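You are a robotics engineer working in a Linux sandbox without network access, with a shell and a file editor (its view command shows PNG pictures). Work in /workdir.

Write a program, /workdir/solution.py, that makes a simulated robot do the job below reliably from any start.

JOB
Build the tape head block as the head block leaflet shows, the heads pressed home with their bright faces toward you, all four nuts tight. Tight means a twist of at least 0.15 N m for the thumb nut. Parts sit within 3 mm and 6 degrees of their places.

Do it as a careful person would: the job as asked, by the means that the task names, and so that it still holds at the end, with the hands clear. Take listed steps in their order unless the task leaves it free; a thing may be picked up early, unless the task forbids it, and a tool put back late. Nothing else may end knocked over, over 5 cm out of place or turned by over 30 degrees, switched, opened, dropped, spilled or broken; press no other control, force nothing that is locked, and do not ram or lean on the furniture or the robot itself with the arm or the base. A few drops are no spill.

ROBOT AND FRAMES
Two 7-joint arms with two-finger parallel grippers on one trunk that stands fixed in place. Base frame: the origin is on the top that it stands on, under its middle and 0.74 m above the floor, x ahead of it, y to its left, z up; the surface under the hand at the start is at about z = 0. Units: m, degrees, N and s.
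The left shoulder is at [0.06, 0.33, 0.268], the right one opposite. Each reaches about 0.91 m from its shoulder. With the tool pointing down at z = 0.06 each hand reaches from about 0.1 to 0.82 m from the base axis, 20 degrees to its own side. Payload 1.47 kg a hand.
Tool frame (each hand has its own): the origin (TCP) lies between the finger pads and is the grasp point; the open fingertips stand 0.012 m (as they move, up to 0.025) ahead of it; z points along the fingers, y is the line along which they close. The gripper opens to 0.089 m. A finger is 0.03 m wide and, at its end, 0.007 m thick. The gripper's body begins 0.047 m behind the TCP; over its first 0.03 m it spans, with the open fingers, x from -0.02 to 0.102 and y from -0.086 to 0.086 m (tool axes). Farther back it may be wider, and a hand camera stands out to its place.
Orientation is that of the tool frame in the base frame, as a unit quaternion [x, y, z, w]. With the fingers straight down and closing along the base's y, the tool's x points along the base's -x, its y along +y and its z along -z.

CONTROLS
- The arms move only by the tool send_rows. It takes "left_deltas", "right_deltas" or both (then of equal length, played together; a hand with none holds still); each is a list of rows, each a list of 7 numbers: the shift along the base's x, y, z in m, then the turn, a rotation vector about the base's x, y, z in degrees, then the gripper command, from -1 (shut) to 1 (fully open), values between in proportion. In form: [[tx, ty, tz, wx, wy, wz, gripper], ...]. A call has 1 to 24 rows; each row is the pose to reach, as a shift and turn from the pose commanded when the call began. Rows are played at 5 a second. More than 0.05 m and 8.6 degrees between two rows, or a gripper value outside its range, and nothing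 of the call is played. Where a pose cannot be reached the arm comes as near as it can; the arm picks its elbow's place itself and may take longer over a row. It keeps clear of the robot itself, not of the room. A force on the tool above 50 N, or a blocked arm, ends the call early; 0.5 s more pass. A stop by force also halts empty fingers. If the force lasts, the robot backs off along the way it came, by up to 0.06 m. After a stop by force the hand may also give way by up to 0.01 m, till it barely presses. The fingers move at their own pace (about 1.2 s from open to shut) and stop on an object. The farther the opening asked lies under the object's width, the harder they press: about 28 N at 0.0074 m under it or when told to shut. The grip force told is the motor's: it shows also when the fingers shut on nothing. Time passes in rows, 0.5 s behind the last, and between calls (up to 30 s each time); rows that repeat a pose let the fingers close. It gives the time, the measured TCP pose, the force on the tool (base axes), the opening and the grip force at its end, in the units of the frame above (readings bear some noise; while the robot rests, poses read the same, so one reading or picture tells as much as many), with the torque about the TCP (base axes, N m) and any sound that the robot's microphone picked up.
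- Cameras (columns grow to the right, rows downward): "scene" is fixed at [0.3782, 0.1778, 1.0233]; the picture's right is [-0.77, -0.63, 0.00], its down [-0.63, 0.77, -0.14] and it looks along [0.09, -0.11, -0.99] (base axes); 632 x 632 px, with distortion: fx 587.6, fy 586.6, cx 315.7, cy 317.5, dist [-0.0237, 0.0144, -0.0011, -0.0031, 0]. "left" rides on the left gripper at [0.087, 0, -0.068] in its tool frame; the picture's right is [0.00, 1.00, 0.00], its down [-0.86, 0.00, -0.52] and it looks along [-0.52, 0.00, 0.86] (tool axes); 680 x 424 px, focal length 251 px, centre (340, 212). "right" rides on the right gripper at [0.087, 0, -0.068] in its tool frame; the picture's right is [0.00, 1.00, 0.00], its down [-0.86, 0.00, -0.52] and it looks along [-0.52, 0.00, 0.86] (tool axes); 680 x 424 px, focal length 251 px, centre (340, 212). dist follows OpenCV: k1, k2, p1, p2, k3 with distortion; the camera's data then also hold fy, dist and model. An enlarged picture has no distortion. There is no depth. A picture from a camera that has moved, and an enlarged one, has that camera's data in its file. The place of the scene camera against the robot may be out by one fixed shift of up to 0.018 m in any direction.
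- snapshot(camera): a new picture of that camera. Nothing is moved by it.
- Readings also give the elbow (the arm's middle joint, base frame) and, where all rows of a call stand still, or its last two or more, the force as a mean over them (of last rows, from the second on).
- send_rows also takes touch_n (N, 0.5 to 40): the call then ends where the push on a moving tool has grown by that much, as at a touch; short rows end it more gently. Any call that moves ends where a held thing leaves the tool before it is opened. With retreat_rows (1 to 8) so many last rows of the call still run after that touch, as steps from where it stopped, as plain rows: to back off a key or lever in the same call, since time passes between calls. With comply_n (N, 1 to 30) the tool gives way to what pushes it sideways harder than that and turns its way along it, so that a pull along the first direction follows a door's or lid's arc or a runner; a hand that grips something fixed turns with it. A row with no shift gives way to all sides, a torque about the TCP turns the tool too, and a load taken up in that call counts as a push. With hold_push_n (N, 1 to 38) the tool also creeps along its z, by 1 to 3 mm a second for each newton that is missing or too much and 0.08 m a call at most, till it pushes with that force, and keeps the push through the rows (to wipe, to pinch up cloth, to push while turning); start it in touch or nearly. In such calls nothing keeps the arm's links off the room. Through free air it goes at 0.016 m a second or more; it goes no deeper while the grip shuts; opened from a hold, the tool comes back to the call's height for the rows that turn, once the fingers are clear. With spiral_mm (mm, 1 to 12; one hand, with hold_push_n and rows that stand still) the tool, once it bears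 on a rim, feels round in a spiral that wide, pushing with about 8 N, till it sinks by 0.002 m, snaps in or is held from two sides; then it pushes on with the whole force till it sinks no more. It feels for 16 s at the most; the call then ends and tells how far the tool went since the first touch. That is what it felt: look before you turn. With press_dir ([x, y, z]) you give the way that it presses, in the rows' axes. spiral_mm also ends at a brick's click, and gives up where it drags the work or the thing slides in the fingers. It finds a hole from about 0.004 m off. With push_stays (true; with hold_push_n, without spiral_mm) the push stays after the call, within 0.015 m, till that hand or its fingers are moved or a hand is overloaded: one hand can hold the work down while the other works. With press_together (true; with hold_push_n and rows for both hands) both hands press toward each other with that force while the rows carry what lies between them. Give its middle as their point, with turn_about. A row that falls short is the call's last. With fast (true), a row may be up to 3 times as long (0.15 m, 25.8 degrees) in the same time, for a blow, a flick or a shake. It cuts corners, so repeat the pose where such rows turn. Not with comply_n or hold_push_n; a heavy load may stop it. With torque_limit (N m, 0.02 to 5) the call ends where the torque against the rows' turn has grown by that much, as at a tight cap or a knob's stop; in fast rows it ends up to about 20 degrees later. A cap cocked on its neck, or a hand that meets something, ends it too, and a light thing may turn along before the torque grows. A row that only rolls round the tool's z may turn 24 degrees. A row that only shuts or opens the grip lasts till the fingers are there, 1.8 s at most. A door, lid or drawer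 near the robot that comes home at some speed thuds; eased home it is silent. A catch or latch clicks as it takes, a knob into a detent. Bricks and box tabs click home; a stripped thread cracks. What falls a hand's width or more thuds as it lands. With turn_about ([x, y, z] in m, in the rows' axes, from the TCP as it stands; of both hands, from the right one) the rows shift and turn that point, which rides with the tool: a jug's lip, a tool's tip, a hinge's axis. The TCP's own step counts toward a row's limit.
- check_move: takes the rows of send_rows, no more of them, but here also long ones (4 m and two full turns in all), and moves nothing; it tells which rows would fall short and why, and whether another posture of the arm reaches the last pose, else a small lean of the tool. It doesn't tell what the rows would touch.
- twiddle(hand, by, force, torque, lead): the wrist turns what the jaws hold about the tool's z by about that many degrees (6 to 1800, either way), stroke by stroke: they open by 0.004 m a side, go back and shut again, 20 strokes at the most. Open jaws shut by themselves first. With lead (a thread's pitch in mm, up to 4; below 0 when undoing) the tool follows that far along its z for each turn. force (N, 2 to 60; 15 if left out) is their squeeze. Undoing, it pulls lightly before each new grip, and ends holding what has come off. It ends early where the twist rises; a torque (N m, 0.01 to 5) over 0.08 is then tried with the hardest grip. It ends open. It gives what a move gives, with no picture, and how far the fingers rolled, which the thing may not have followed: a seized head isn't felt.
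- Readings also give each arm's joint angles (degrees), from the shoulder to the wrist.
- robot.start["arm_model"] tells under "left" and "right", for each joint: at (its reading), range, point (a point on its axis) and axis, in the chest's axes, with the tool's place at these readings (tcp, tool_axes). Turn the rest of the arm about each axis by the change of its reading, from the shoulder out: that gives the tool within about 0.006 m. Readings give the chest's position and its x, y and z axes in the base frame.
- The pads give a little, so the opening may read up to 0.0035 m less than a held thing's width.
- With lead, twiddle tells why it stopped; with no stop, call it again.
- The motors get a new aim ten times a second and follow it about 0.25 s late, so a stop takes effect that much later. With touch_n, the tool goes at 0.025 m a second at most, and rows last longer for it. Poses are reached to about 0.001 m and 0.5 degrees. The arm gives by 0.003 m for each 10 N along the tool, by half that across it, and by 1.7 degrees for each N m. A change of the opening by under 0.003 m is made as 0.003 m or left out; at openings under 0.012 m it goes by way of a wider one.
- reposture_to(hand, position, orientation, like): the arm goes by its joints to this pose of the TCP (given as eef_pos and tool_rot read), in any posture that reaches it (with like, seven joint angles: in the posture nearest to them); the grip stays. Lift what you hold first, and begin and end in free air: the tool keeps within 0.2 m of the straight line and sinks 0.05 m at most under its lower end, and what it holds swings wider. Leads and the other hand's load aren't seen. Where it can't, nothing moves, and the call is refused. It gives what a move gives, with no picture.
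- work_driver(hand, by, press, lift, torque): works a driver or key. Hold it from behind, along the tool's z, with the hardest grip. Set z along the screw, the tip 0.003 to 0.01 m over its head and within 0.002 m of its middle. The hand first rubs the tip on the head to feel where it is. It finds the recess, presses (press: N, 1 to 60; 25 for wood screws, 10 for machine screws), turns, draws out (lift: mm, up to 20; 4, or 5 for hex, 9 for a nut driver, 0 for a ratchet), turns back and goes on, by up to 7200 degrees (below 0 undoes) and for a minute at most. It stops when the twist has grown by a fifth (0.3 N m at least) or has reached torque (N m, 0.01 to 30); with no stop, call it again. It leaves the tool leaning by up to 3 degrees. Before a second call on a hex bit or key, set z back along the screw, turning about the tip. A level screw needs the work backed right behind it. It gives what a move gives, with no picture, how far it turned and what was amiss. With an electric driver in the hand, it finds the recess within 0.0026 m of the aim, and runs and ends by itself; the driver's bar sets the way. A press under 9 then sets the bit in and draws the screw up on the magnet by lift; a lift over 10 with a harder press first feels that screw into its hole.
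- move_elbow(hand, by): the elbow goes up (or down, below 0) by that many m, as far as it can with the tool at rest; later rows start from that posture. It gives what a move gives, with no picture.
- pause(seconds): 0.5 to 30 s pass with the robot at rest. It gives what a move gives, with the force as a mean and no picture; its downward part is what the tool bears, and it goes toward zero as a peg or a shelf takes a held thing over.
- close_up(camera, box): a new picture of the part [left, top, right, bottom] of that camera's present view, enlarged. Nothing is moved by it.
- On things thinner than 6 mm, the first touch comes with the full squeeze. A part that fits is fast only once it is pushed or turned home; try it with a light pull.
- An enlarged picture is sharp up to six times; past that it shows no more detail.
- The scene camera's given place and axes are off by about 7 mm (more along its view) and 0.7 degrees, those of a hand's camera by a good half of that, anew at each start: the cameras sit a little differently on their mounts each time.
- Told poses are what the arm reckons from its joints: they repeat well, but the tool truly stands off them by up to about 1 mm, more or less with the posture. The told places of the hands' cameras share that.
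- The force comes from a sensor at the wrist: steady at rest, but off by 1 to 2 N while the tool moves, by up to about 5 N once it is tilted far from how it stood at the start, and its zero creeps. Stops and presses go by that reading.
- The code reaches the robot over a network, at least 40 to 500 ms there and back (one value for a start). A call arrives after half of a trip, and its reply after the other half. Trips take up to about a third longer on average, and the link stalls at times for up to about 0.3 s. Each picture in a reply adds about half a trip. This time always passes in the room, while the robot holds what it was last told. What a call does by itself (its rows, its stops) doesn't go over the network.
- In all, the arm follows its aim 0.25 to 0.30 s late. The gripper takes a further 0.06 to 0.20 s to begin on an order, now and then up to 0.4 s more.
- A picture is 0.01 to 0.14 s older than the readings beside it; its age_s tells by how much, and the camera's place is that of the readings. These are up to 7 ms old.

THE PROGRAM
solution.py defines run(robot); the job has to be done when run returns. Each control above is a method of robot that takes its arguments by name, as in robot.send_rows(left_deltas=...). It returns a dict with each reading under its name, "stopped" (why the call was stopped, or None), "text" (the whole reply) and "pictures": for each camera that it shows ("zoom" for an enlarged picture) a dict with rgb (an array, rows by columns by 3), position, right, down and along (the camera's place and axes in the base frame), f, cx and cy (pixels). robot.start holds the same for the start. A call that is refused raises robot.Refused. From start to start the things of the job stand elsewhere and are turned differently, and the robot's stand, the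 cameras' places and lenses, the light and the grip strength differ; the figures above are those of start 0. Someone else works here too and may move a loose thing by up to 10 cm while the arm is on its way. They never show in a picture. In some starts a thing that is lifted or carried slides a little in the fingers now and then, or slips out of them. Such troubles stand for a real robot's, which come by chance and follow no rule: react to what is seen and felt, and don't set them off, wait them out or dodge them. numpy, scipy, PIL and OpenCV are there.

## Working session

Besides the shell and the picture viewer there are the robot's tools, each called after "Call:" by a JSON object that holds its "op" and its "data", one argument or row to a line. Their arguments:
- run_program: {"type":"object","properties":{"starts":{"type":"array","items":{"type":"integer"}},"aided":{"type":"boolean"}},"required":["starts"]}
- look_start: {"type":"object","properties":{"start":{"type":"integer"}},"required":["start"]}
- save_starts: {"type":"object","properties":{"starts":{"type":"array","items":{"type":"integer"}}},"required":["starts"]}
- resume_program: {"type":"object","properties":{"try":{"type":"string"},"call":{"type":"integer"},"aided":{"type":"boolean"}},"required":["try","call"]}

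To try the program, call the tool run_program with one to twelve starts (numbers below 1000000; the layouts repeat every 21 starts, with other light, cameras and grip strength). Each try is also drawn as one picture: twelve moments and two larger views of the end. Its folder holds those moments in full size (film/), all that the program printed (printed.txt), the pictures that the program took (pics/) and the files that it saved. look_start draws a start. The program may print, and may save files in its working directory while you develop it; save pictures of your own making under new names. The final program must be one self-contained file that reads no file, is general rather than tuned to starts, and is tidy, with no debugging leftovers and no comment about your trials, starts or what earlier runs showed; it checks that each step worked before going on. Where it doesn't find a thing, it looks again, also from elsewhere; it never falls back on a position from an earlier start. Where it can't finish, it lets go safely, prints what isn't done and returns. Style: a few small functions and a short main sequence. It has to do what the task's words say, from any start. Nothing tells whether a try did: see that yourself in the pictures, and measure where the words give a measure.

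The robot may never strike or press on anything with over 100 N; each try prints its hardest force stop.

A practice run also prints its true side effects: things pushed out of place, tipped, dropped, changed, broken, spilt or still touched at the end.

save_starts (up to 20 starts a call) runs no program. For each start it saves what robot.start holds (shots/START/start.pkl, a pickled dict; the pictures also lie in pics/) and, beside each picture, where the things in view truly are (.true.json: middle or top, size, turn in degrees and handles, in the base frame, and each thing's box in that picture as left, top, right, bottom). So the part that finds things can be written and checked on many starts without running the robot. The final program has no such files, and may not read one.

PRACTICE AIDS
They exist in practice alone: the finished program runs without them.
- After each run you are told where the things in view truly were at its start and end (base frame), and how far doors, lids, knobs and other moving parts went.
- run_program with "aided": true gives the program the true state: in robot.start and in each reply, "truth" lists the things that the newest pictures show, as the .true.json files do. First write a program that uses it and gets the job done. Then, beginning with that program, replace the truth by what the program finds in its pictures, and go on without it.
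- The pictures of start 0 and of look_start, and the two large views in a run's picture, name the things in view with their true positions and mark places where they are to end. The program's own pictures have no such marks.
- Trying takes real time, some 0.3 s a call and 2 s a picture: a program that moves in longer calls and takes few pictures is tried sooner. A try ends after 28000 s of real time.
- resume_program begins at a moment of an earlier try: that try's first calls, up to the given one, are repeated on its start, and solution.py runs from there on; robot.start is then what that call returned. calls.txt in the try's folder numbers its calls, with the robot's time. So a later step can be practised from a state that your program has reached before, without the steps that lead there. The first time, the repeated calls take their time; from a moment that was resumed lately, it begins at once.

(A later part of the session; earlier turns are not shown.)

```bash
cd /workdir; ls; ls dev dev/src runs; wc -l dev/src/*.py dev/*.py; cat dev/src/a_geom.py dev/src/b_shapes.py
```

```text
dev
dump.py
pics
runs
shots
solution.py
start0
dev:
cal0.py
cal1.py
cal2.py
d008.npy
dbg.py
dims.py
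dims2.py
fix008.pkl
fix008b.pkl
grip0.py
kin0.py
mont.py
src
t1.py
v1.py
x0.py
x1.py

dev/src:
a_geom.py
b_shapes.py
c_view.py
d_arm.py

runs:
002_start1
004_start1
005_start1
006_start1
007_start1
008_start1
009_start1
010_start3
011_start3
   80 dev/src/a_geom.py
  116 dev/src/b_shapes.py
  106 dev/src/c_view.py
  116 dev/src/d_arm.py
   32 dev/cal0.py
   28 dev/cal1.py
   30 dev/cal2.py
   14 dev/dbg.py
   43 dev/dims.py
   47 dev/dims2.py
   12 dev/grip0.py
   16 dev/kin0.py
   12 dev/mont.py
   78 dev/t1.py
  114 dev/v1.py
   51 dev/x0.py
  110 dev/x1.py
 1005 total
"""Builds the tape head block with two arms and their hand cameras.

Every part is found by fitting its edges to camera pictures. A part that lies badly or far
away is first stood upright on the bench; each one is then taken from above, measured in the
fingers, lined up with its place on the plate, put home by feel and checked by sight.
Poses are 4 x 4 matrices in metres; drawings of shapes are in millimetres.
"""
from dataclasses import dataclass, field
from itertools import product

import cv2
import numpy as np
from numpy.linalg import inv, norm
from scipy import ndimage
from scipy.spatial.transform import Rotation

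MM = 1e-3
X, Y, Z = np.eye(3)


class Trouble(Exception):
    """A step did not work and may be tried again."""


# ---------------------------------------------------------------- geometry

def unit(v):
    return np.asarray(v, float) / norm(v, axis=-1, keepdims=True)


def shift(p):
    T = np.eye(4)
    T[:3, 3] = p
    return T


def pose(R, p=(0, 0, 0)):
    T = shift(p)
    T[:3, :3] = R[:3, :3]
    return T


def turn(axis, degrees):
    return pose(Rotation.from_rotvec(unit(axis) * degrees, degrees=True).as_matrix())


def nudge(x):
    return pose(Rotation.from_rotvec(x[3:6]).as_matrix(), x[:3])


def frame(z, x):
    """The rotation with this z axis and with its x axis as near to x as can be."""
    y = unit(np.cross(z, x))
    return pose(np.column_stack([np.cross(y, unit(z)), y, unit(z)]))


def apply(T, points):
    """Points moved by one pose, or by each of a stack of poses."""
    points = np.asarray(points, float)
    return points @ np.swapaxes(T[..., :3, :3], -1, -2) + (T[:3, 3] if T.ndim == 2 else T[:, None, :3, 3])


def rotation_between(A, B):
    """The rotation vector, in base axes and degrees, that takes pose A to pose B."""
    return Rotation.from_matrix(B[..., :3, :3] @ np.swapaxes(A[..., :3, :3], -1, -2)).as_rotvec(degrees=True)


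def angle(a, b):
    return np.degrees(np.arccos(np.clip((unit(a) * unit(b)).sum(-1), -1, 1)))


def distance(A, B):
    return norm(A[..., :3, 3] - B[..., :3, 3], axis=-1)


def pointing_down(yaw, tilt=0):
    """Tool orientation: the camera's side faces yaw, and the fingers lean that way by tilt."""
    return turn(Z, yaw) @ turn(Y, -tilt) @ frame(-Z, X)


# ---------------------------------------------------------------- shapes

def circle(r, corners=40, x=0, y=0):
    a = np.arange(corners) * 2 * np.pi / corners
    return np.column_stack([x + r * np.cos(a), y + r * np.sin(a)])


def rectangle(width, depth, x=0, y=0):
    return np.array([(-1, -1), (1, -1), (1, 1), (-1, 1)]) * (width / 2, depth / 2) + (x, y)


def bowed(width, front, back, radius):
    """A rectangle whose front side is an arc."""
    a = np.linspace(-1, 1, 9) * np.arcsin(width / 2 / radius)
    arc = np.column_stack([radius * np.sin(a), front + radius * (1 - np.cos(a))])
    return np.vstack([arc, [(width / 2, back), (-width / 2, back)]])


class Shape:
    """Convex prisms and flat marks, kept as short pieces of edge for matching with pictures."""

    def __init__(self, step=2.0):
        self.step, self.edges, self.solids, self.corners = step, np.zeros((0, 14)), [], []

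    def edge(self, a, b, left, right, sharp=True):
        """Adds rows of: middle, direction, the normals of both faces, sharpness, length."""
        count = max(1, int(norm(b - a) / self.step + 0.4))
        self.edges = np.vstack([self.edges] + [
            np.r_[(a + (b - a) * (i + 0.5) / count) * MM, unit(b - a), left, right, sharp, norm(b - a) / count]
            for i in range(count)])

    def mark(self, outline, z, facing=Z):
        points = np.column_stack([outline, np.full(len(outline), z)])
        for a, b in zip(points, np.roll(points, -1, 0)):
            self.edge(a, b, facing, facing)
        return self

    def solid(self, outline, low, high):
        points = np.column_stack([outline, np.zeros(len(outline))])
        normals = unit(np.cross(np.roll(points, -1, 0) - points, Z))
        self.solids.append((np.vstack([normals, Z, -Z]), np.r_[(normals * points).sum(1), high, -low] * MM))
        self.corners.append(np.vstack([points + low * Z, points + high * Z]) * MM)
        return points, normals

    def prism(self, outline, low, high):
        points, normals = self.solid(outline, low, high)
        for a, b, n, before in zip(points, np.roll(points, -1, 0), normals, np.roll(normals, 1, 0)):
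            self.edge(a + high * Z, b + high * Z, n, Z)
            self.edge(a + low * Z, b + low * Z, n, -Z)
            self.edge(a + low * Z, a + high * Z, n, before, sharp=n @ before < 0.9)
        return self

    def hides(self, points, eye):
        hidden = np.zeros(len(points), bool)
        for normals, offsets in self.solids:
            slope = (eye - points) @ normals.T + 1e-12
            t = (offsets - 0.15 * MM - points @ normals.T) / slope
            hidden |= np.where(slope < 0, t, 0).max(1, initial=0) < np.where(slope > 0, t, 1).min(1)
        return hidden

    def seen_from(self, eye):
        ray = eye - self.edges[:, :3]
        left, right = (self.edges[:, 6:9] * ray).sum(1) > 0, (self.edges[:, 9:12] * ray).sum(1) > 0
        edges = self.edges[np.where(self.edges[:, 12] > 0, left | right, left ^ right)]
        return edges[~self.hides(edges[:, :3], eye)]


def spool(radius, height, bore=3.3, waist=None, flange=0, hub=None):
    shape, top = Shape(), height / 2
    if waist:
        shape.prism(circle(radius), top - flange, top).prism(circle(radius), -top, flange - top)
        shape.prism(circle(waist), flange - top, top - flange)
    else:
        shape.prism(circle(radius), -top, top)
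    for side, ring in product((1, -1), [circle(bore, 16)] + ([circle(hub, 32)] if hub else [])):
        shape.mark(ring, side * top, side * Z)
    return shape


def head_shape():
    shape = Shape().prism(bowed(21.8, -10.3, 10.3, 15), -11, 11)
    return shape.prism(rectangle(14.6, 7.6, 0, 2.4), -19, -11).prism(bowed(16.3, -10.55, -6.5, 15), -7, 11.1)


def shield_shape():
    shape, (w, d, h), t = Shape(), (14, 13, 13.5), 1.7
    for outline, low in ((rectangle(2 * w, 2 * d), h - t), (rectangle(2 * w, t, 0, d - t / 2), -h),
                         (rectangle(t, 2 * d, w - t / 2), -h), (rectangle(t, 2 * d, t / 2 - w), -h)):
        shape.solid(outline, low, h)
    for s in (1, -1):
        for a, b, left, right in (
                ((w, -d, h), (w, d, h), X, Z), ((w, -d, -h), (w, d, -h), X, -Z),
                ((w, d, -h), (w, d, h), X, Y), ((w, -d, -h), (w, -d, h), X, -Y),
                ((0, d, h), (w, d, h), Y, Z), ((0, -d, h), (w, -d, h), -Y, Z), ((0, d, -h), (w, d, -h), Y, -Z),
                ((w - t, -d, -h), (w - t, -d, h - t), -X, -Y), ((0, -d, h - t), (w - t, -d, h - t), -Z, -Y),
                ((w - t, -d, -h), (w - t, d - t, -h), -X, -Z), ((0, d - t, -h), (w - t, d - t, -h), -Y, -Z)):
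            shape.edge(*(np.array(v) * (s, 1, 1) for v in (a, b, left, right)))
    return shape


def cover_shape():
    shape = Shape(3).prism(rectangle(199.4, 37.7), -4, 4).mark(rectangle(120.3, 6.4), 4.4)
    for x, side in product((84, -84), (1, -1)):
        shape.mark(circle(3.8, 12, x), 4 * side, side * Z)
    return shape


def plate_shape():
    """Seen from the front, x runs to the right and y to the back; z = 0 is the top face."""
    shape = Shape(3).mark(rectangle(268.7, 119.4), 0).mark(rectangle(69.5, 11.55, 0, -47.15), 0.5)
    for x in (-44, 0, 44):
        shape.mark(rectangle(25.15, 5, x, 5.85), 0.5)
    return shape


PLATE = plate_shape()
```

```bash
cd /workdir; cat dev/src/c_view.py dev/src/d_arm.py
```

```text
# ---------------------------------------------------------------- pictures

class View:
    """A picture with its camera's pose, and the means to compare shapes with it."""

    def __init__(self, picture, told, camera, blockers=()):
        self.told, self.camera, self.blockers = told, camera, blockers
        self.f, self.centre = picture["f"], np.array([picture["cx"], picture["cy"]]) - 0.5
        self.image = cv2.GaussianBlur(picture["rgb"].astype(np.float32), (0, 0), 0.8)
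        self.size = np.array(self.image.shape[1::-1])

    @property
    def eye(self):
        return self.camera[:3, 3]

    def project(self, points, camera=None):
        local = apply(inv(self.camera if camera is None else camera), points)
        return self.f * local[..., :2] / local[..., 2:] + self.centre

    def scale(self, point):
        """Pixels to a millimetre at that point."""
        return self.f * MM / ((point - self.eye) @ self.camera[:3, 2])

    def shows(self, pixels, margin=3):
        return ((pixels > margin) & (pixels < self.size - 1 - margin)).all(-1)

    def sample(self, pixels):
        pixels = pixels.astype(np.float32)
        return cv2.remap(self.image, pixels[..., 0], pixels[..., 1], cv2.INTER_LINEAR,
                         borderMode=cv2.BORDER_REPLICATE)

    def outline(self, shape, T):
        """The shape's visible edge pieces: points, pixels, picture normals, apparent lengths."""
        edges = shape.seen_from(apply(inv(T), self.eye))
        points = apply(T, edges[:, :3])
        pixels = self.project(points)
        along = self.project(points + 0.1 * MM * edges[:, 3:6] @ T[:3, :3].T) - pixels + 1e-9
        keep = self.shows(pixels)
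        for blocker, place in self.blockers:
            keep &= ~blocker.hides(apply(inv(place), points), apply(inv(place), self.eye))
        lengths = edges[:, 13] * norm(along, axis=1) * 10 / self.scale(T[:3, 3])
        return edges[keep, :3], pixels[keep], unit(along[keep])[:, ::-1] * (-1, 1), lengths[keep]

    def match(self, shape, T, reach):
        """For each visible edge piece, the best picture edge within reach (mm) and its weight."""
        points, pixels, normals, lengths = self.outline(shape, T)
        if not len(points):
            return points, pixels, normals, lengths
        reach = max(2.0, reach * self.scale(T[:3, 3]))
        steps = np.arange(-int(reach) - 2, int(reach) + 3)
        lines = pixels[:, None] + steps[:, None] * normals[:, None]
        profile = sum(self.sample(lines + side * normals[:, None, ::-1] * (1, -1)) for side in (-2, 0, 2)) / 3
        slope = norm(profile[:, 2:] - profile[:, :-2], axis=2)
        peaks = (slope[:, 1:-1] >= slope[:, :-2]) & (slope[:, 1:-1] > slope[:, 2:])
        merit = peaks * np.tanh(slope[:, 1:-1] / (6 + 0.1 * profile[:, 2:-2].mean(2)))
        merit *= np.exp(-0.7 * (steps[2:-2] / reach) ** 2)
        rows, best = np.arange(len(points)), merit.argmax(1)
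        a, b, c = (slope[rows, best + i] for i in range(3))
        offset = steps[best + 2] + np.clip(0.5 * (a - c) / np.minimum(a - 2 * b + c, -1e-6), -0.5, 0.5)
        return points, pixels + offset[:, None] * normals, normals, merit[rows, best] * lengths / 2


def robust_step(errors, weights, spread, scale, drift=0):
    """A Gauss-Newton step that shrugs off stray edges; spread limits how far unknowns drift."""
    count = len(spread)
    start = errors(np.zeros(count))
    J = np.column_stack([(errors(1e-5 * e) - start) / 1e-5 for e in np.eye(count)])
    x, stiffness = np.zeros(count), np.asarray(spread) ** -2.0
    for _ in range(5):
        w = weights / (1 + ((start + J @ x) / scale) ** 2) ** 2
        x = -np.linalg.solve(J.T @ (J * w[:, None]) + np.diag(stiffness), J.T @ (w * start) + stiffness * drift)
    return x


def edge_errors(views, matches, T, cameras):
    return np.concatenate([((view.project(apply(T, points), camera) - pixels) * normals).sum(1)
                           for view, camera, (points, pixels, normals, _) in zip(views, cameras, matches)])


def fit(shape, T, views, reaches=(2, 1.5, 1, 0.6, 0.4), spread=(3, 3, 3, 5, 5, 5), axes=np.eye(4)):
    """The pose near T that suits the views; spread (mm, degrees) is taken along the given axes."""
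    spread = np.r_[np.multiply(spread[:3], MM), np.radians(spread[3:])]
    drift = np.zeros(6)
    for reach in reaches:
        matches, pivot = [view.match(shape, T, reach) for view in views], pose(axes, T[:3, 3])
        rest = inv(pivot) @ T
        x = robust_step(lambda x: edge_errors(views, matches, pivot @ nudge(x) @ rest, [None] * len(views)),
                        np.concatenate([m[3] for m in matches]), spread,
                        max(1, 0.5 * reach * views[0].scale(T[:3, 3])), drift)
        T, drift = pivot @ nudge(x) @ rest, drift + x
    return T


def fit_mount(views, plate):
    """The camera's error on its mount and the plate's pose, from views of the plate."""
    error = np.eye(4)
    for reach in (2, 1.5, 1, 1, 0.5, 0.5):
        matches = [view.match(PLATE, view.guess, 0.6) for view in views]
        x = robust_step(lambda x: edge_errors(views, matches, plate @ nudge(x[6:]),
                                              [view.told @ error @ nudge(x) for view in views]),
                        np.concatenate([m[3] for m in matches]),
                        [0.01] * 3 + [0.01] * 3 + [0.02] * 3 + [0.001, 0.001, 0.05], 4 * reach ** 2)
        error, plate = error @ nudge(x), plate @ nudge(x[6:])
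    return error, plate


# ---------------------------------------------------------------- arms

MOUNT = shift((0.087, 0, -0.068)) @ frame((-0.518, 0, 0.855), Y)
FOCAL, PICTURE, FULL_WIDTH = 251.4, np.array([680, 424]), 0.089


def fingertips(width):
    """How far the fingertips stand ahead of the tool's origin at this opening."""
    return 0.025 - 0.013 * (np.maximum(width - 0.010, 0) / 0.079) ** 2


def finger_shape(width):
    tip, shape = fingertips(width) / MM, Shape()
    for side in (1, -1):
        shape.solid(rectangle(32, 9, 0, side * (width / MM / 2 + 4)), tip - 60, tip + 1)
        shape.solid(rectangle(32, 16, 0, side * (width / MM / 2 + 8)), tip - 60, tip - 16)
    return shape


class Arm:
    """One arm with its hand camera. Poses are kept in the frame that the cameras agree on."""

    def __init__(self, robot, name):
        self.robot, self.name = robot, name
        model = robot.start["arm_model"][name]
        chest = pose(np.array(robot.start["chest axes"]).T, robot.start["chest position"])
        self.axes, self.pivots = unit(np.array(model["axis"]) @ chest[:3, :3].T), apply(chest, model["point"])
        self.zero, self.limits = np.array(model["at"]), np.array(model["range"])
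        self.home = chest @ shift(model["tcp"]) @ frame(model["tool_axes"][2], model["tool_axes"][0])
        self.opening, self.mount_error, self.offset, self.bias = FULL_WIDTH, np.eye(4), np.zeros(3), np.zeros(3)
        self.read(robot.start)
        self.aim = self.tool.copy()

    def read(self, reply):
        R = Rotation.from_quat(reply[self.name + "_tool_rot"]).as_matrix()
        self.tool = pose(R, np.add(reply[self.name + "_eef_pos"], self.bias))
        self.joints, self.width = np.array(reply[self.name + "_joint angles"]), reply[self.name + "_width"]
        self.force = np.array(reply[self.name + "_ft_force"])
        return reply

    def chain(self, joints):
        """For rows of joint angles: the tool's poses, and a point and the axis of each joint."""
        T, pivots, axes = np.tile(np.eye(4), (len(joints), 1, 1)), [], []
        for pivot, axis, change in zip(self.pivots, self.axes, (joints - self.zero).T):
            pivots.append(T[:, :3, :3] @ pivot + T[:, :3, 3])
            axes.append(T[:, :3, :3] @ axis)
            step = np.tile(np.eye(4), (len(joints), 1, 1))
            step[:, :3, :3] = Rotation.from_rotvec(np.outer(change, axis), degrees=True).as_matrix()
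            step[:, :3, 3] = pivot - step[:, :3, :3] @ pivot
            T = T @ step
        return T @ self.home, np.stack(pivots, 1), np.stack(axes, 1)

    def solve(self, goals):
        """Joint angles with the elbow up for each goal, and whether they reach it with room to spare."""
        out = goals[:, :3, 3] - 0.25 * goals[:, :3, 2] - self.pivots[0]
        joints = np.tile([0.0, 20, 0, 90, 0, 60, 0], (len(goals), 1))
        joints[:, 0] = self.axes[0, 2] * np.degrees(np.arctan2(out[:, 1], out[:, 0]))
        T, _, axes = self.chain(joints)
        roll = Rotation.from_rotvec(rotation_between(T, goals), degrees=True).as_quat()
        joints[:, 6] = np.degrees(2 * np.arctan((roll[:, :3] * axes[:, 6]).sum(1) / (roll[:, 3] + 1e-12)))
        for _ in range(25):
            T, pivots, axes = self.chain(joints)
            error = np.hstack([goals[:, :3, 3] - T[:, :3, 3], 0.3 * np.radians(rotation_between(T, goals))])
            J = np.concatenate([np.cross(axes, T[:, None, :3, 3] - pivots), 0.3 * axes], 2)
            J[:, 2] = 0
            step = (J @ np.linalg.solve(J.transpose(0, 2, 1) @ J + 1e-4 * np.eye(6), error[..., None]))[..., 0]
            joints += np.degrees(step / np.maximum(1, np.abs(step).max(1, keepdims=True) / 0.3))
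            joints[:, 6] = (joints[:, 6] + 180) % 360 - 180
        roomy = ((joints > self.limits[:, 0] + 15) & (joints < self.limits[:, 1] - 15)).all(1)
        return joints, roomy & (norm(error, axis=1) < 0.5 * MM) & (joints[:, 3] > 38)

    def play(self, path, **options):
        """Follows a list of poses; returns why it was stopped, or None."""
        for start in range(0, len(path), 20):
            poses = path[start:start + 20]
            rows = [[*(T - self.aim)[:3, 3], *rotation_between(self.aim, T), 2 * self.opening / FULL_WIDTH - 1]
                    for T in poses]
            reply = self.read(self.robot.send_rows(**{self.name + "_deltas": np.array(rows)}, **options))
            self.reply = reply
            self.aim = self.tool.copy() if reply["stopped"] or options.keys() - {"touch_n"} else poses[-1].copy()
            if reply["stopped"]:
                return reply["stopped"]
        return None

    def move(self, goal, step=0.04, **options):
        """Goes straight to the goal."""
        way, spin = (goal - self.aim)[:3, 3], rotation_between(self.aim, goal)
        count = int(max(1, np.ceil(norm(way) / step), np.ceil(norm(spin) / 8)))
        return self.play([pose(nudge(np.r_[0, 0, 0, np.radians(spin) * t]) @ self.aim, self.aim[:3, 3] + way * t)
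                          for t in np.arange(1, count + 1) / count], **options)

    def rise(self, height, **options):
        return self.move(shift(height * Z) @ self.aim, **options)

    def grip(self, opening):
        self.opening = float(np.clip(opening, 0, FULL_WIDTH))
        self.play([self.aim] * 2)

    def look(self, points, margin=0.0):
        """An enlarged view of the points; it also tells where the tool truly stands."""
        local = apply(inv(self.tool @ MOUNT @ self.mount_error), np.reshape(points, (-1, 3)))
        pixels = FOCAL * local[:, :2] / np.maximum(local[:, 2:], 0.02) + PICTURE / 2
        span = np.ptp(pixels, axis=0) + 2 * margin * FOCAL / local[:, 2].mean()
        half = PICTURE / 2 * np.clip((span / PICTURE).max(), 1 / 6, 1)
        middle = np.clip((pixels.min(0) + pixels.max(0)) / 2, half, PICTURE - half)
        box = np.r_[middle - half, middle + half].round().astype(int).tolist()
        picture = self.robot.close_up(camera=self.name, box=box)["pictures"]["zoom"]
        told = shift(picture["position"] + self.offset) @ frame(picture["along"], picture["right"])
        tool = told @ inv(MOUNT)
        self.bias = self.bias + (tool - self.tool)[:3, 3]
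        self.tool, self.aim = tool, tool.copy()
        view = View(picture, told, told @ self.mount_error, [(finger_shape(self.width), tool)])
        view.picture = picture
        return view
```

```bash
cd /workdir; cat dev/dbg.py dev/t1.py dev/mont.py dump.py
```

```text
import pickle
np.set_printoptions(precision=4,suppress=True,linewidth=170)
def es(T): return f"{(T[:3,3]*1e3).round(1)} {Rotation.from_matrix(T[:3,:3]).as_euler('xyz',degrees=True).round(1)}"
def draw(v,items):
    im=np.ascontiguousarray(v.picture['rgb'][...,::-1])
    for shape,T in items:
        for u in v.outline(shape,T)[1]: cv2.circle(im,tuple(np.round(u*16).astype(int).tolist()),10,(0,255,0),-1,cv2.LINE_AA,4)
    return im
def tile(ims,cols,sc=0.7,out='/tmp/a.png'):
    ims=[cv2.resize(i,None,fx=sc,fy=sc,interpolation=cv2.INTER_AREA) for i in ims]
    H=max(i.shape[0] for i in ims);W=max(i.shape[1] for i in ims); M=np.zeros(((len(ims)+cols-1)//cols*H,cols*W,3),np.uint8)
    for k,i in enumerate(ims): M[k//cols*H:k//cols*H+i.shape[0],k%cols*W:k%cols*W+i.shape[1]]=i
    cv2.imwrite(out,M)
def travel(s,T):
    q=s.solve(T[None])[0][0]
    for n in range(2,200):
        t=np.linspace(0,1,n)[:,None]
        P=s.chain(s.joints+(q-s.joints)*t)[0]
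        P[:,:3,3]=s.aim[:3,3]+(T[:3,3]-s.aim[:3,3])*t
        P[0]=s.aim; P[-1]=T
        if distance(P[1:],P[:-1]).max()<0.045 and norm(rotation_between(P[1:],P[:-1]),axis=1).max()<8: break
    r=s.play(P[1:])
    if r or distance(s.tool,T)>0.004: print('travel',r,es(s.tool),es(T))
def view_pose(P,R,dist):
    C=R@MOUNT; return pose(R,np.array(P)-dist*C[:3,2]-C[:3,3])
N=[0]
def show(v,items,tag):
    N[0]+=1; cv2.imwrite(f'o{N[0]:02d}_{tag}.png',draw(v,items))
def txt(a,tag):
    t=a.reply['text'].split('\n'); print('  >',tag,'z',round(a.tool[2,3]*1e3,1),'F',a.force,'w',a.width,' | '.join(x for x in t if not x.startswith(('right_','left_','chest','right j','left j'))))
def cal(L):
    V=[]; plate=shift([0.465,-0.005,0.03])@turn(Z,180)
    for yaw,tilt in ((-110,0),(-20,35),(90,0),(90,35)):
        travel(L,view_pose(plate[:3,3],pointing_down(yaw,tilt),0.25))
        v=L.look(apply(plate,PLATE.edges[:,:3]),0.015); v.guess=fit(PLATE,plate,[v],(8,8,5,3,2,1,1,.5),(20,20,20,1,1,3)); V.append(v); print(es(v.guess))
    L.mount_error,plate=fit_mount(V,plate); print('mount',es(L.mount_error),'plate',es(plate))
    return plate
def pick(L,shape,T,yaw,width,depth,tag):
    """depth: tips below the centre"""
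    travel(L,view_pose(T[:3,3],pointing_down(yaw-70,0),0.21)); v1=L.look(T[:3,3],0.035)
    T=fit(shape,T,[v1],(4,3,2,1,.5),(3,3,1,1,1,5))
    G=shift(T[:3,3]+(fingertips(width)-depth)*Z)@pointing_down(yaw)
    L.opening=width+0.014; travel(L,pose(G,[*G[:2,3],0.13])); L.move(shift(0.06*Z)@G); v2=L.look(T[:3,3],0.03)
    T=fit(shape,T,[v1,v2]); print(tag,'at',es(T)); show(v2,[(shape,T)],tag+'hover')
    G=shift(T[:3,3]+(fingertips(width)-depth)*Z)@pointing_down(yaw)
    if tag=='head': G=pose(frame(-Z,-T[:3,1]),G[:3,3])
    L.move(shift(0.025*Z)@G); L.move(G,touch_n=6); txt(L,'down'); L.grip(0); txt(L,'shut')
    v=L.look(T[:3,3],0.025); H=inv(L.tool)@T; print(' expected',es(H)); print(' free fit',es(inv(L.tool)@fit(shape,T,[v],axes=L.tool)))
    L.rise(0.13-L.aim[2,3]); txt(L,'up')
    return H
def inhand(L,shape,H,tag):
    v=L.look((L.tool@H)[:3,3],0.025); T=fit(shape,L.tool@H,[v],axes=L.tool); print(' in hand free',es(inv(L.tool)@T))
    T=fit(shape,L.tool@H,[v],spread=(3,1,0.01,0.05,0.05,1),axes=L.tool); print(' in hand tied',es(inv(L.tool)@T)); show(v,[(shape,T)],tag+'hand')
    return inv(L.tool)@T
def above(L,shape,H,plate,seat,up,tag,rnd=True,yaw=90):
    def goal(plate):
        S=plate@shift(np.array(seat)*MM)
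        if rnd: return shift(S[:3,3]-pointing_down(yaw)[:3,:3]@H[:3,3])@pointing_down(yaw)
        return S@inv(H)
    G=goal(plate); travel(L,pose(G,[*G[:2,3],0.13])); L.move(shift(up*Z)@G)
    v=L.look(apply(plate,[(seat[0]*MM+a,b,0) for a in(-0.07,0.07) for b in (-0.06,0.03)])); v.blockers.append((shape,L.tool@H))
    p2=fit(PLATE,plate,[v],(1.5,1,.5,.5),(1,1,.3,.01,.01,.3)); print(' plate',es(p2)); show(v,[(PLATE,p2)],tag+'plate')
    H=inhand(L,shape,H,tag); G=goal(p2); print(' corr',es(inv(L.tool)@shift(up*Z)@G)); L.move(shift(up*Z)@G)
    return G
def after(L,shape,plate,seat,width,tag):
    L.grip(width+0.010); txt(L,'open'); L.rise(0.06); S=plate@shift(np.array(seat)*MM)
    v=L.look(S[:3,3],0.03); T=fit(shape,S,[v],spread=(3,3,3,2,2,3)); print(' placed',es(inv(plate)@T)); show(v,[(shape,T)],tag+'done'); L.rise(max(0.001,0.13-L.aim[2,3]))
def run(robot):
    L=Arm(robot,'left'); R=Arm(robot,'right')
    R.rise(0.42-R.aim[2,3]); travel(R,shift([0.25,-0.36,0.42])@pointing_down(0))
    plate=cal(L)
    S=head_shape(); seat=(-44,24.6,11)
    H=pick(L,S,shift([0.6467,0.056,0.033])@turn(Z,180),90,0.022,0.005,'head')
    G=above(L,S,H,plate,seat,0.02,'head',False); print('goal z',G[2,3])
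    L.move(shift(0.010*Z)@G); txt(L,'near')
    for f in (4,8,10,10):
        L.move(shift(-0.008*Z)@G,step=0.002,touch_n=f); txt(L,f'touch{f}')
    after(L,S,plate,seat,0.022,'head')
    for tag,S,c,w,h,d,seat,up in (('collar',spool(9,11.8,3.4),[0.263,-0.041,0.016],0.018,12,0.003,(105,-31,6),0.05),('pinch',spool(21,15.8,hub=11),[0.205,0.045,0.018],0.042,16,0.005,(105,-31,20),0.04)):
        H=pick(L,S,shift(np.add(c,[0.0017,-0.001,0])),0,w,d,tag)
        G=above(L,S,H,plate,seat,up,tag,yaw=0 if tag=='collar' else 0); print('goal z',G[2,3])
        L.move(shift(-0.004*Z)@G,step=0.004,touch_n=5); txt(L,'touch')
        after(L,S,plate,seat,w,tag)
    S=spool(12.2,14,3.1); seat=(105,-31,35)
    H=pick(L,S,shift([0.199,-0.089,0.017]),0,0.025,-0.001,'nut')
    G=above(L,S,H,plate,seat,0.025,'nut',yaw=90); print('goal z',G[2,3])
    L.move(G,step=0.002,touch_n=4); txt(L,'touch')
    for i in range(4):
        L.reply=L.read(robot.twiddle(hand='left',by=1080,force=15,torque=0.3,lead=1.0)); L.aim=L.tool.copy(); txt(L,'twiddle'); print(L.joints,es(L.tool),L.reply['stopped'],[k for k in L.reply if not k.startswith(('left','right'))])
        if L.reply['stopped']: break
    after(L,S,plate,seat,0.025,'nut')
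import sys,cv2,numpy as np
# mont.py out cols scale files...
out,cols,sc=sys.argv[1],int(sys.argv[2]),float(sys.argv[3])
ims=[cv2.imread(f) for f in sys.argv[4:]]
ims=[cv2.resize(i,None,fx=sc,fy=sc,interpolation=cv2.INTER_AREA) for i in ims]
H=max(i.shape[0] for i in ims);W=max(i.shape[1] for i in ims)
rows=(len(ims)+cols-1)//cols
M=np.zeros((rows*H,cols*W,3),np.uint8)
for k,(i,f) in enumerate(zip(ims,sys.argv[4:])):
    i=i.copy(); cv2.putText(i,f.split('/')[-1][:-4],(3,13),0,0.45,(0,255,255),1)
    M[k//cols*H:k//cols*H+i.shape[0],k%cols*W:k%cols*W+i.shape[1]]=i
cv2.imwrite(out,M)
import json,glob,sys,collections
A=collections.defaultdict(list)
for s in range(21):
    T={}
    for f in sorted(glob.glob(f'shots/{s}/pics/*.true.json')):
        d=json.load(open(f))
        for t in d['things']:
            T[(t['name'],tuple(t['centre']))]=t
    for k in sorted(T):
        t=T[k]; A[t['name']].append((s,t['centre'],t['yaw'],t['tilt'],t['foot_top_z']))
for n in A:
    print(n)
    for a in A[n]: print('   ',*a)
```

```bash
cd /workdir; ls runs/011_start3 runs/011_start3/film; cat runs/011_start3/printed.txt | cut -c1-260 | head -120; python3 dev/mont.py /tmp/a.png 3 0.6 runs/011_start3/o0[1-9]*.png
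```

```text
runs/011_start3:
calls.txt
film
film.png
o01_headhover.png
o02_headplate.png
o03_headhand.png
o04_headdone.png
o05_collarhover.png
o06_collarplate.png
o07_collarhand.png
o08_collardone.png
o09_pinchhover.png
o10_pinchplate.png
o11_pinchhand.png
o12_pinchdone.png
o13_nuthover.png
o14_nutplate.png
o15_nuthand.png
o16_nutdone.png
pics
printed.txt
solution.py

runs/011_start3/film:
00_0s.png
01_15s.png
02_29s.png
03_46s.png
04_60s.png
05_72s.png
06_84s.png
07_95s.png
08_107s.png
09_127s.png
10_259s.png
11_299s.png
[470.2  -7.   30.3] [ -0.1   0.1 179.7]
[466.7  -2.7  30.2] [  0.1  -0.1 179.7]
[463.3  -6.1  30.4] [  0.3   0.2 179.7]
[463.6  -6.5  30. ] [  0.3   0.  179.7]
mount [3.8 1.  0.4] [ 0.3 -0.1  0.2] plate [466.8  -6.   29.7] [  0.1   0.  179.5]
head at [647.1  55.6  33.1] [  1.    0.2 179.5]
  > down z 53.6 F [ 0.  -0.1  0.1] w 0.0356 clock: 33.8
  > shut z 53.9 F [-0.4 -0.3  0.2] w 0.022 clock: 36.4
 expected [-0.1 -0.6 20.8] [-179.1   -0.2  -90.1]
 free fit [-2.6 -0.  22.9] [-179.8   -0.2  -89.5]
  > up z 129.4 F [ 0.  -0.3  0. ] w 0.022 clock: 38.1
 plate [467.2  -6.   29.3] [  0.1   0.  179.5]
 in hand free [-2.   0.1 22.2] [-179.6   -0.2  -89.5]
 in hand tied [-0.9  0.1 20.8] [-179.1   -0.2  -89.7]
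 corr [ 0.5 -0.  -0.3] [-0.2 -0.  -0.6]
goal z 0.06118042728480529
  > near z 71.4 F [-0.1 -0.2 -0.2] w 0.022 clock: 43.8
  > touch4 z 68.2 F [ 0.6 -1.9  0.9] w 0.022 clock: 45.5 | stopped in row 5 (left hand): the force on the tool changed by as much as was asked; the commanded pose now lies on the row's line, as far along as the tool got
  > touch8 z 67.9 F [ 1.1 -2.6  1.3] w 0.022 clock: 47.2 | stopped in row 5 (left hand): the force on the tool changed by as much as was asked; the commanded pose now lies on the row's line, as far along as the tool got
  > touch10 z 68.0 F [ 0.2 -2.5  2. ] w 0.022 clock: 48.9 | stopped in row 5 (left hand): the force on the tool changed by as much as was asked; the commanded pose now lies on the row's line, as far along as the tool got
  > touch10 z 66.1 F [ 1.6 -3.5 -0.3] w 0.022 clock: 50.8 | stopped in row 6 (left hand): the force on the tool changed by as much as was asked; the commanded pose now lies on the row's line, as far along as the tool got
  > open z 67.0 F [-0.2 -0.1  0. ] w 0.032 clock: 52.5
 placed [-44.2  24.8  11.6] [5.3 0.6 0. ]
collar at [264.7 -42.2  16.5] [-0.1  1.1  0.9]
  > down z 38.6 F [-0.2 -0.1  0.1] w 0.032 clock: 68.1
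  > shut z 38.8 F [-0.2 -0.1  0.1] w 0.0175 clock: 69.9
 expected [ 0.3  0.  22.2] [179.9  -1.2  -0.9]
 free fit [-1.9  0.1 24.6] [179.   -1.   -0.8]
  > up z 129.7 F [-0.3 -0.1 -0.3] w 0.0175 clock: 71.7
 plate [466.1  -7.1  30.1] [  0.1   0.  179.5]
 in hand free [-1.6  0.1 24.1] [178.5   2.9  -1. ]
 in hand tied [-0.   0.1 22.2] [179.9  -1.3  -0.9]
 corr [-0.5  1.2 -0.2] [ 0.3  0.  -0.1]
goal z 0.058140684520571556
  > touch z 95.1 F [-0.2  0.2  0.3] w 0.0175 clock: 77.8 | stopped in row 5 (left hand): the force on the tool changed by as much as was asked; the commanded pose now lies on the row's line, as far along as the tool got
  > open z 95.1 F [-0.1  0.1 -0.1] w 0.0276 clock: 79.2
 placed [106.  -30.3   5.3] [ 0.1 -1.4  0.1]
pinch at [206.6  43.9  17.8] [-2.1 -2.6 -2.3]
  > down z 35.2 F [-0.2 -0.2  0. ] w 0.0556 clock: 91.5
  > shut z 35.5 F [-0.3 -0.2  0.4] w 0.042 clock: 93.4
 expected [-0.6  0.3 17.7] [178.2   2.6   2.4]
 free fit [-2.   0.2 18.5] [-179.7    2.4    5.2]
  > up z 130.2 F [-0.2 -0.3 -0.7] w 0.042 clock: 95.2
 plate [465.9  -7.1  29.7] [  0.1   0.  179.6]
 in hand free [-3.1 -0.  19.7] [179.8   0.7   0.2]
 in hand tied [-1.5  0.2 17.7] [178.2   2.6   2. ]
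 corr [0.5 1.6 0.1] [-0.2 -0.3  0. ]
goal z 0.0672664865648794
  > touch z 92.1 F [-1.   0.2  0. ] w 0.042 clock: 103.3 | stopped in row 6 (left hand): the force on the tool changed by as much as was asked; the commanded pose now lies on the row's line, as far along as the tool got
  > open z 92.2 F [-0.5 -0.1  0. ] w 0.052 clock: 104.8
 placed [105.9 -29.9  18.7] [ 0.  -0.3  1.4]
nut at [198.7 -89.   17.3] [-0.2 -0.7 -0.4]
  > down z 43.1 F [-0.3 -0.1  0.1] w 0.0393 clock: 117.2
  > shut z 43.3 F [-0.5 -0.2  0.2] w 0.0244 clock: 119.0
 expected [-0.1  0.1 26.1] [-179.8    0.8    0.6]
 free fit [-1.3  0.  27. ] [-179.1    0.1    0.1]
  > up z 130.0 F [-0.1  0.  -0.5] w 0.0244 clock: 120.8
 plate [466.5  -6.9  29.7] [  0.1   0.  179.5]
 in hand free [-0.2  0.1 26. ] [-179.2    0.9   -0.1]
 in hand tied [-0.3  0.1 26.1] [-179.8    0.8    0.5]
 corr [-0.7 -0.7 -0.6] [-0.3  0.1 -0.4]
goal z 0.09065691491272217
  > touch z 97.6 F [-0.3 -0.1 -0.1] w 0.0244 clock: 130.2 | stopped in row 11 (left hand): the force on the tool changed by as much as was asked; the commanded pose now lies on the row's line, as far along as the tool got
  > twiddle z 95.7 F [-0.2 -0.1 -0.2] w 0.0372 clock: 195.0 | fingers rolled: 1080.0 | strokes: 7
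[ 20.3   4.7  25.1 135.6  -3.4  40.8 -42.3] [361.7  26.1  95.7] [179.7   0.6 -90.2] None ['stopped', 'text', 'clock', 'chest position', 'chest axes', 'fingers rolled', 'strokes', 'truth', 'pictures']
  > twiddle z 92.4 F [-0.6 -0.1 -0.2] w 0.0372 clock: 258.7 | fingers rolled: 1010.0 | strokes: 7
[  14.3    5.3   31.2  136.1   -5.2   39.6 -151.2] [362.1  25.   92.4] [179.5   0.1 159.4] None ['stopped', 'text', 'clock', 'chest position', 'chest axes', 'fingers rolled', 'strokes', 'truth', 'pictures']
  > twiddle z 91.5 F [-0.7 -0.2 -0.6] w 0.0364 clock: 294.5 | fingers rolled: 223.0 | strokes: 4 | stopped: the twist at the wrist rose to the torque asked for
[ 25.3   5.2  20.1 135.7  -3.2  40.   38.9] [362.1  25.3  91.5] [-179.4    0.3   -8.9] the twist at the wrist rose to the torque asked for ['stopped', 'text', 'clock', 'chest position', 'chest axes', 'fingers rolled', 'strokes', 'truth', 'pictures']
  > open z 91.5 F [-0.6 -0.3 -0.7] w 0.0364 clock: 295.7
 placed [107.2 -30.7  33.7] [-1.4 -2.3 -0. ]
```

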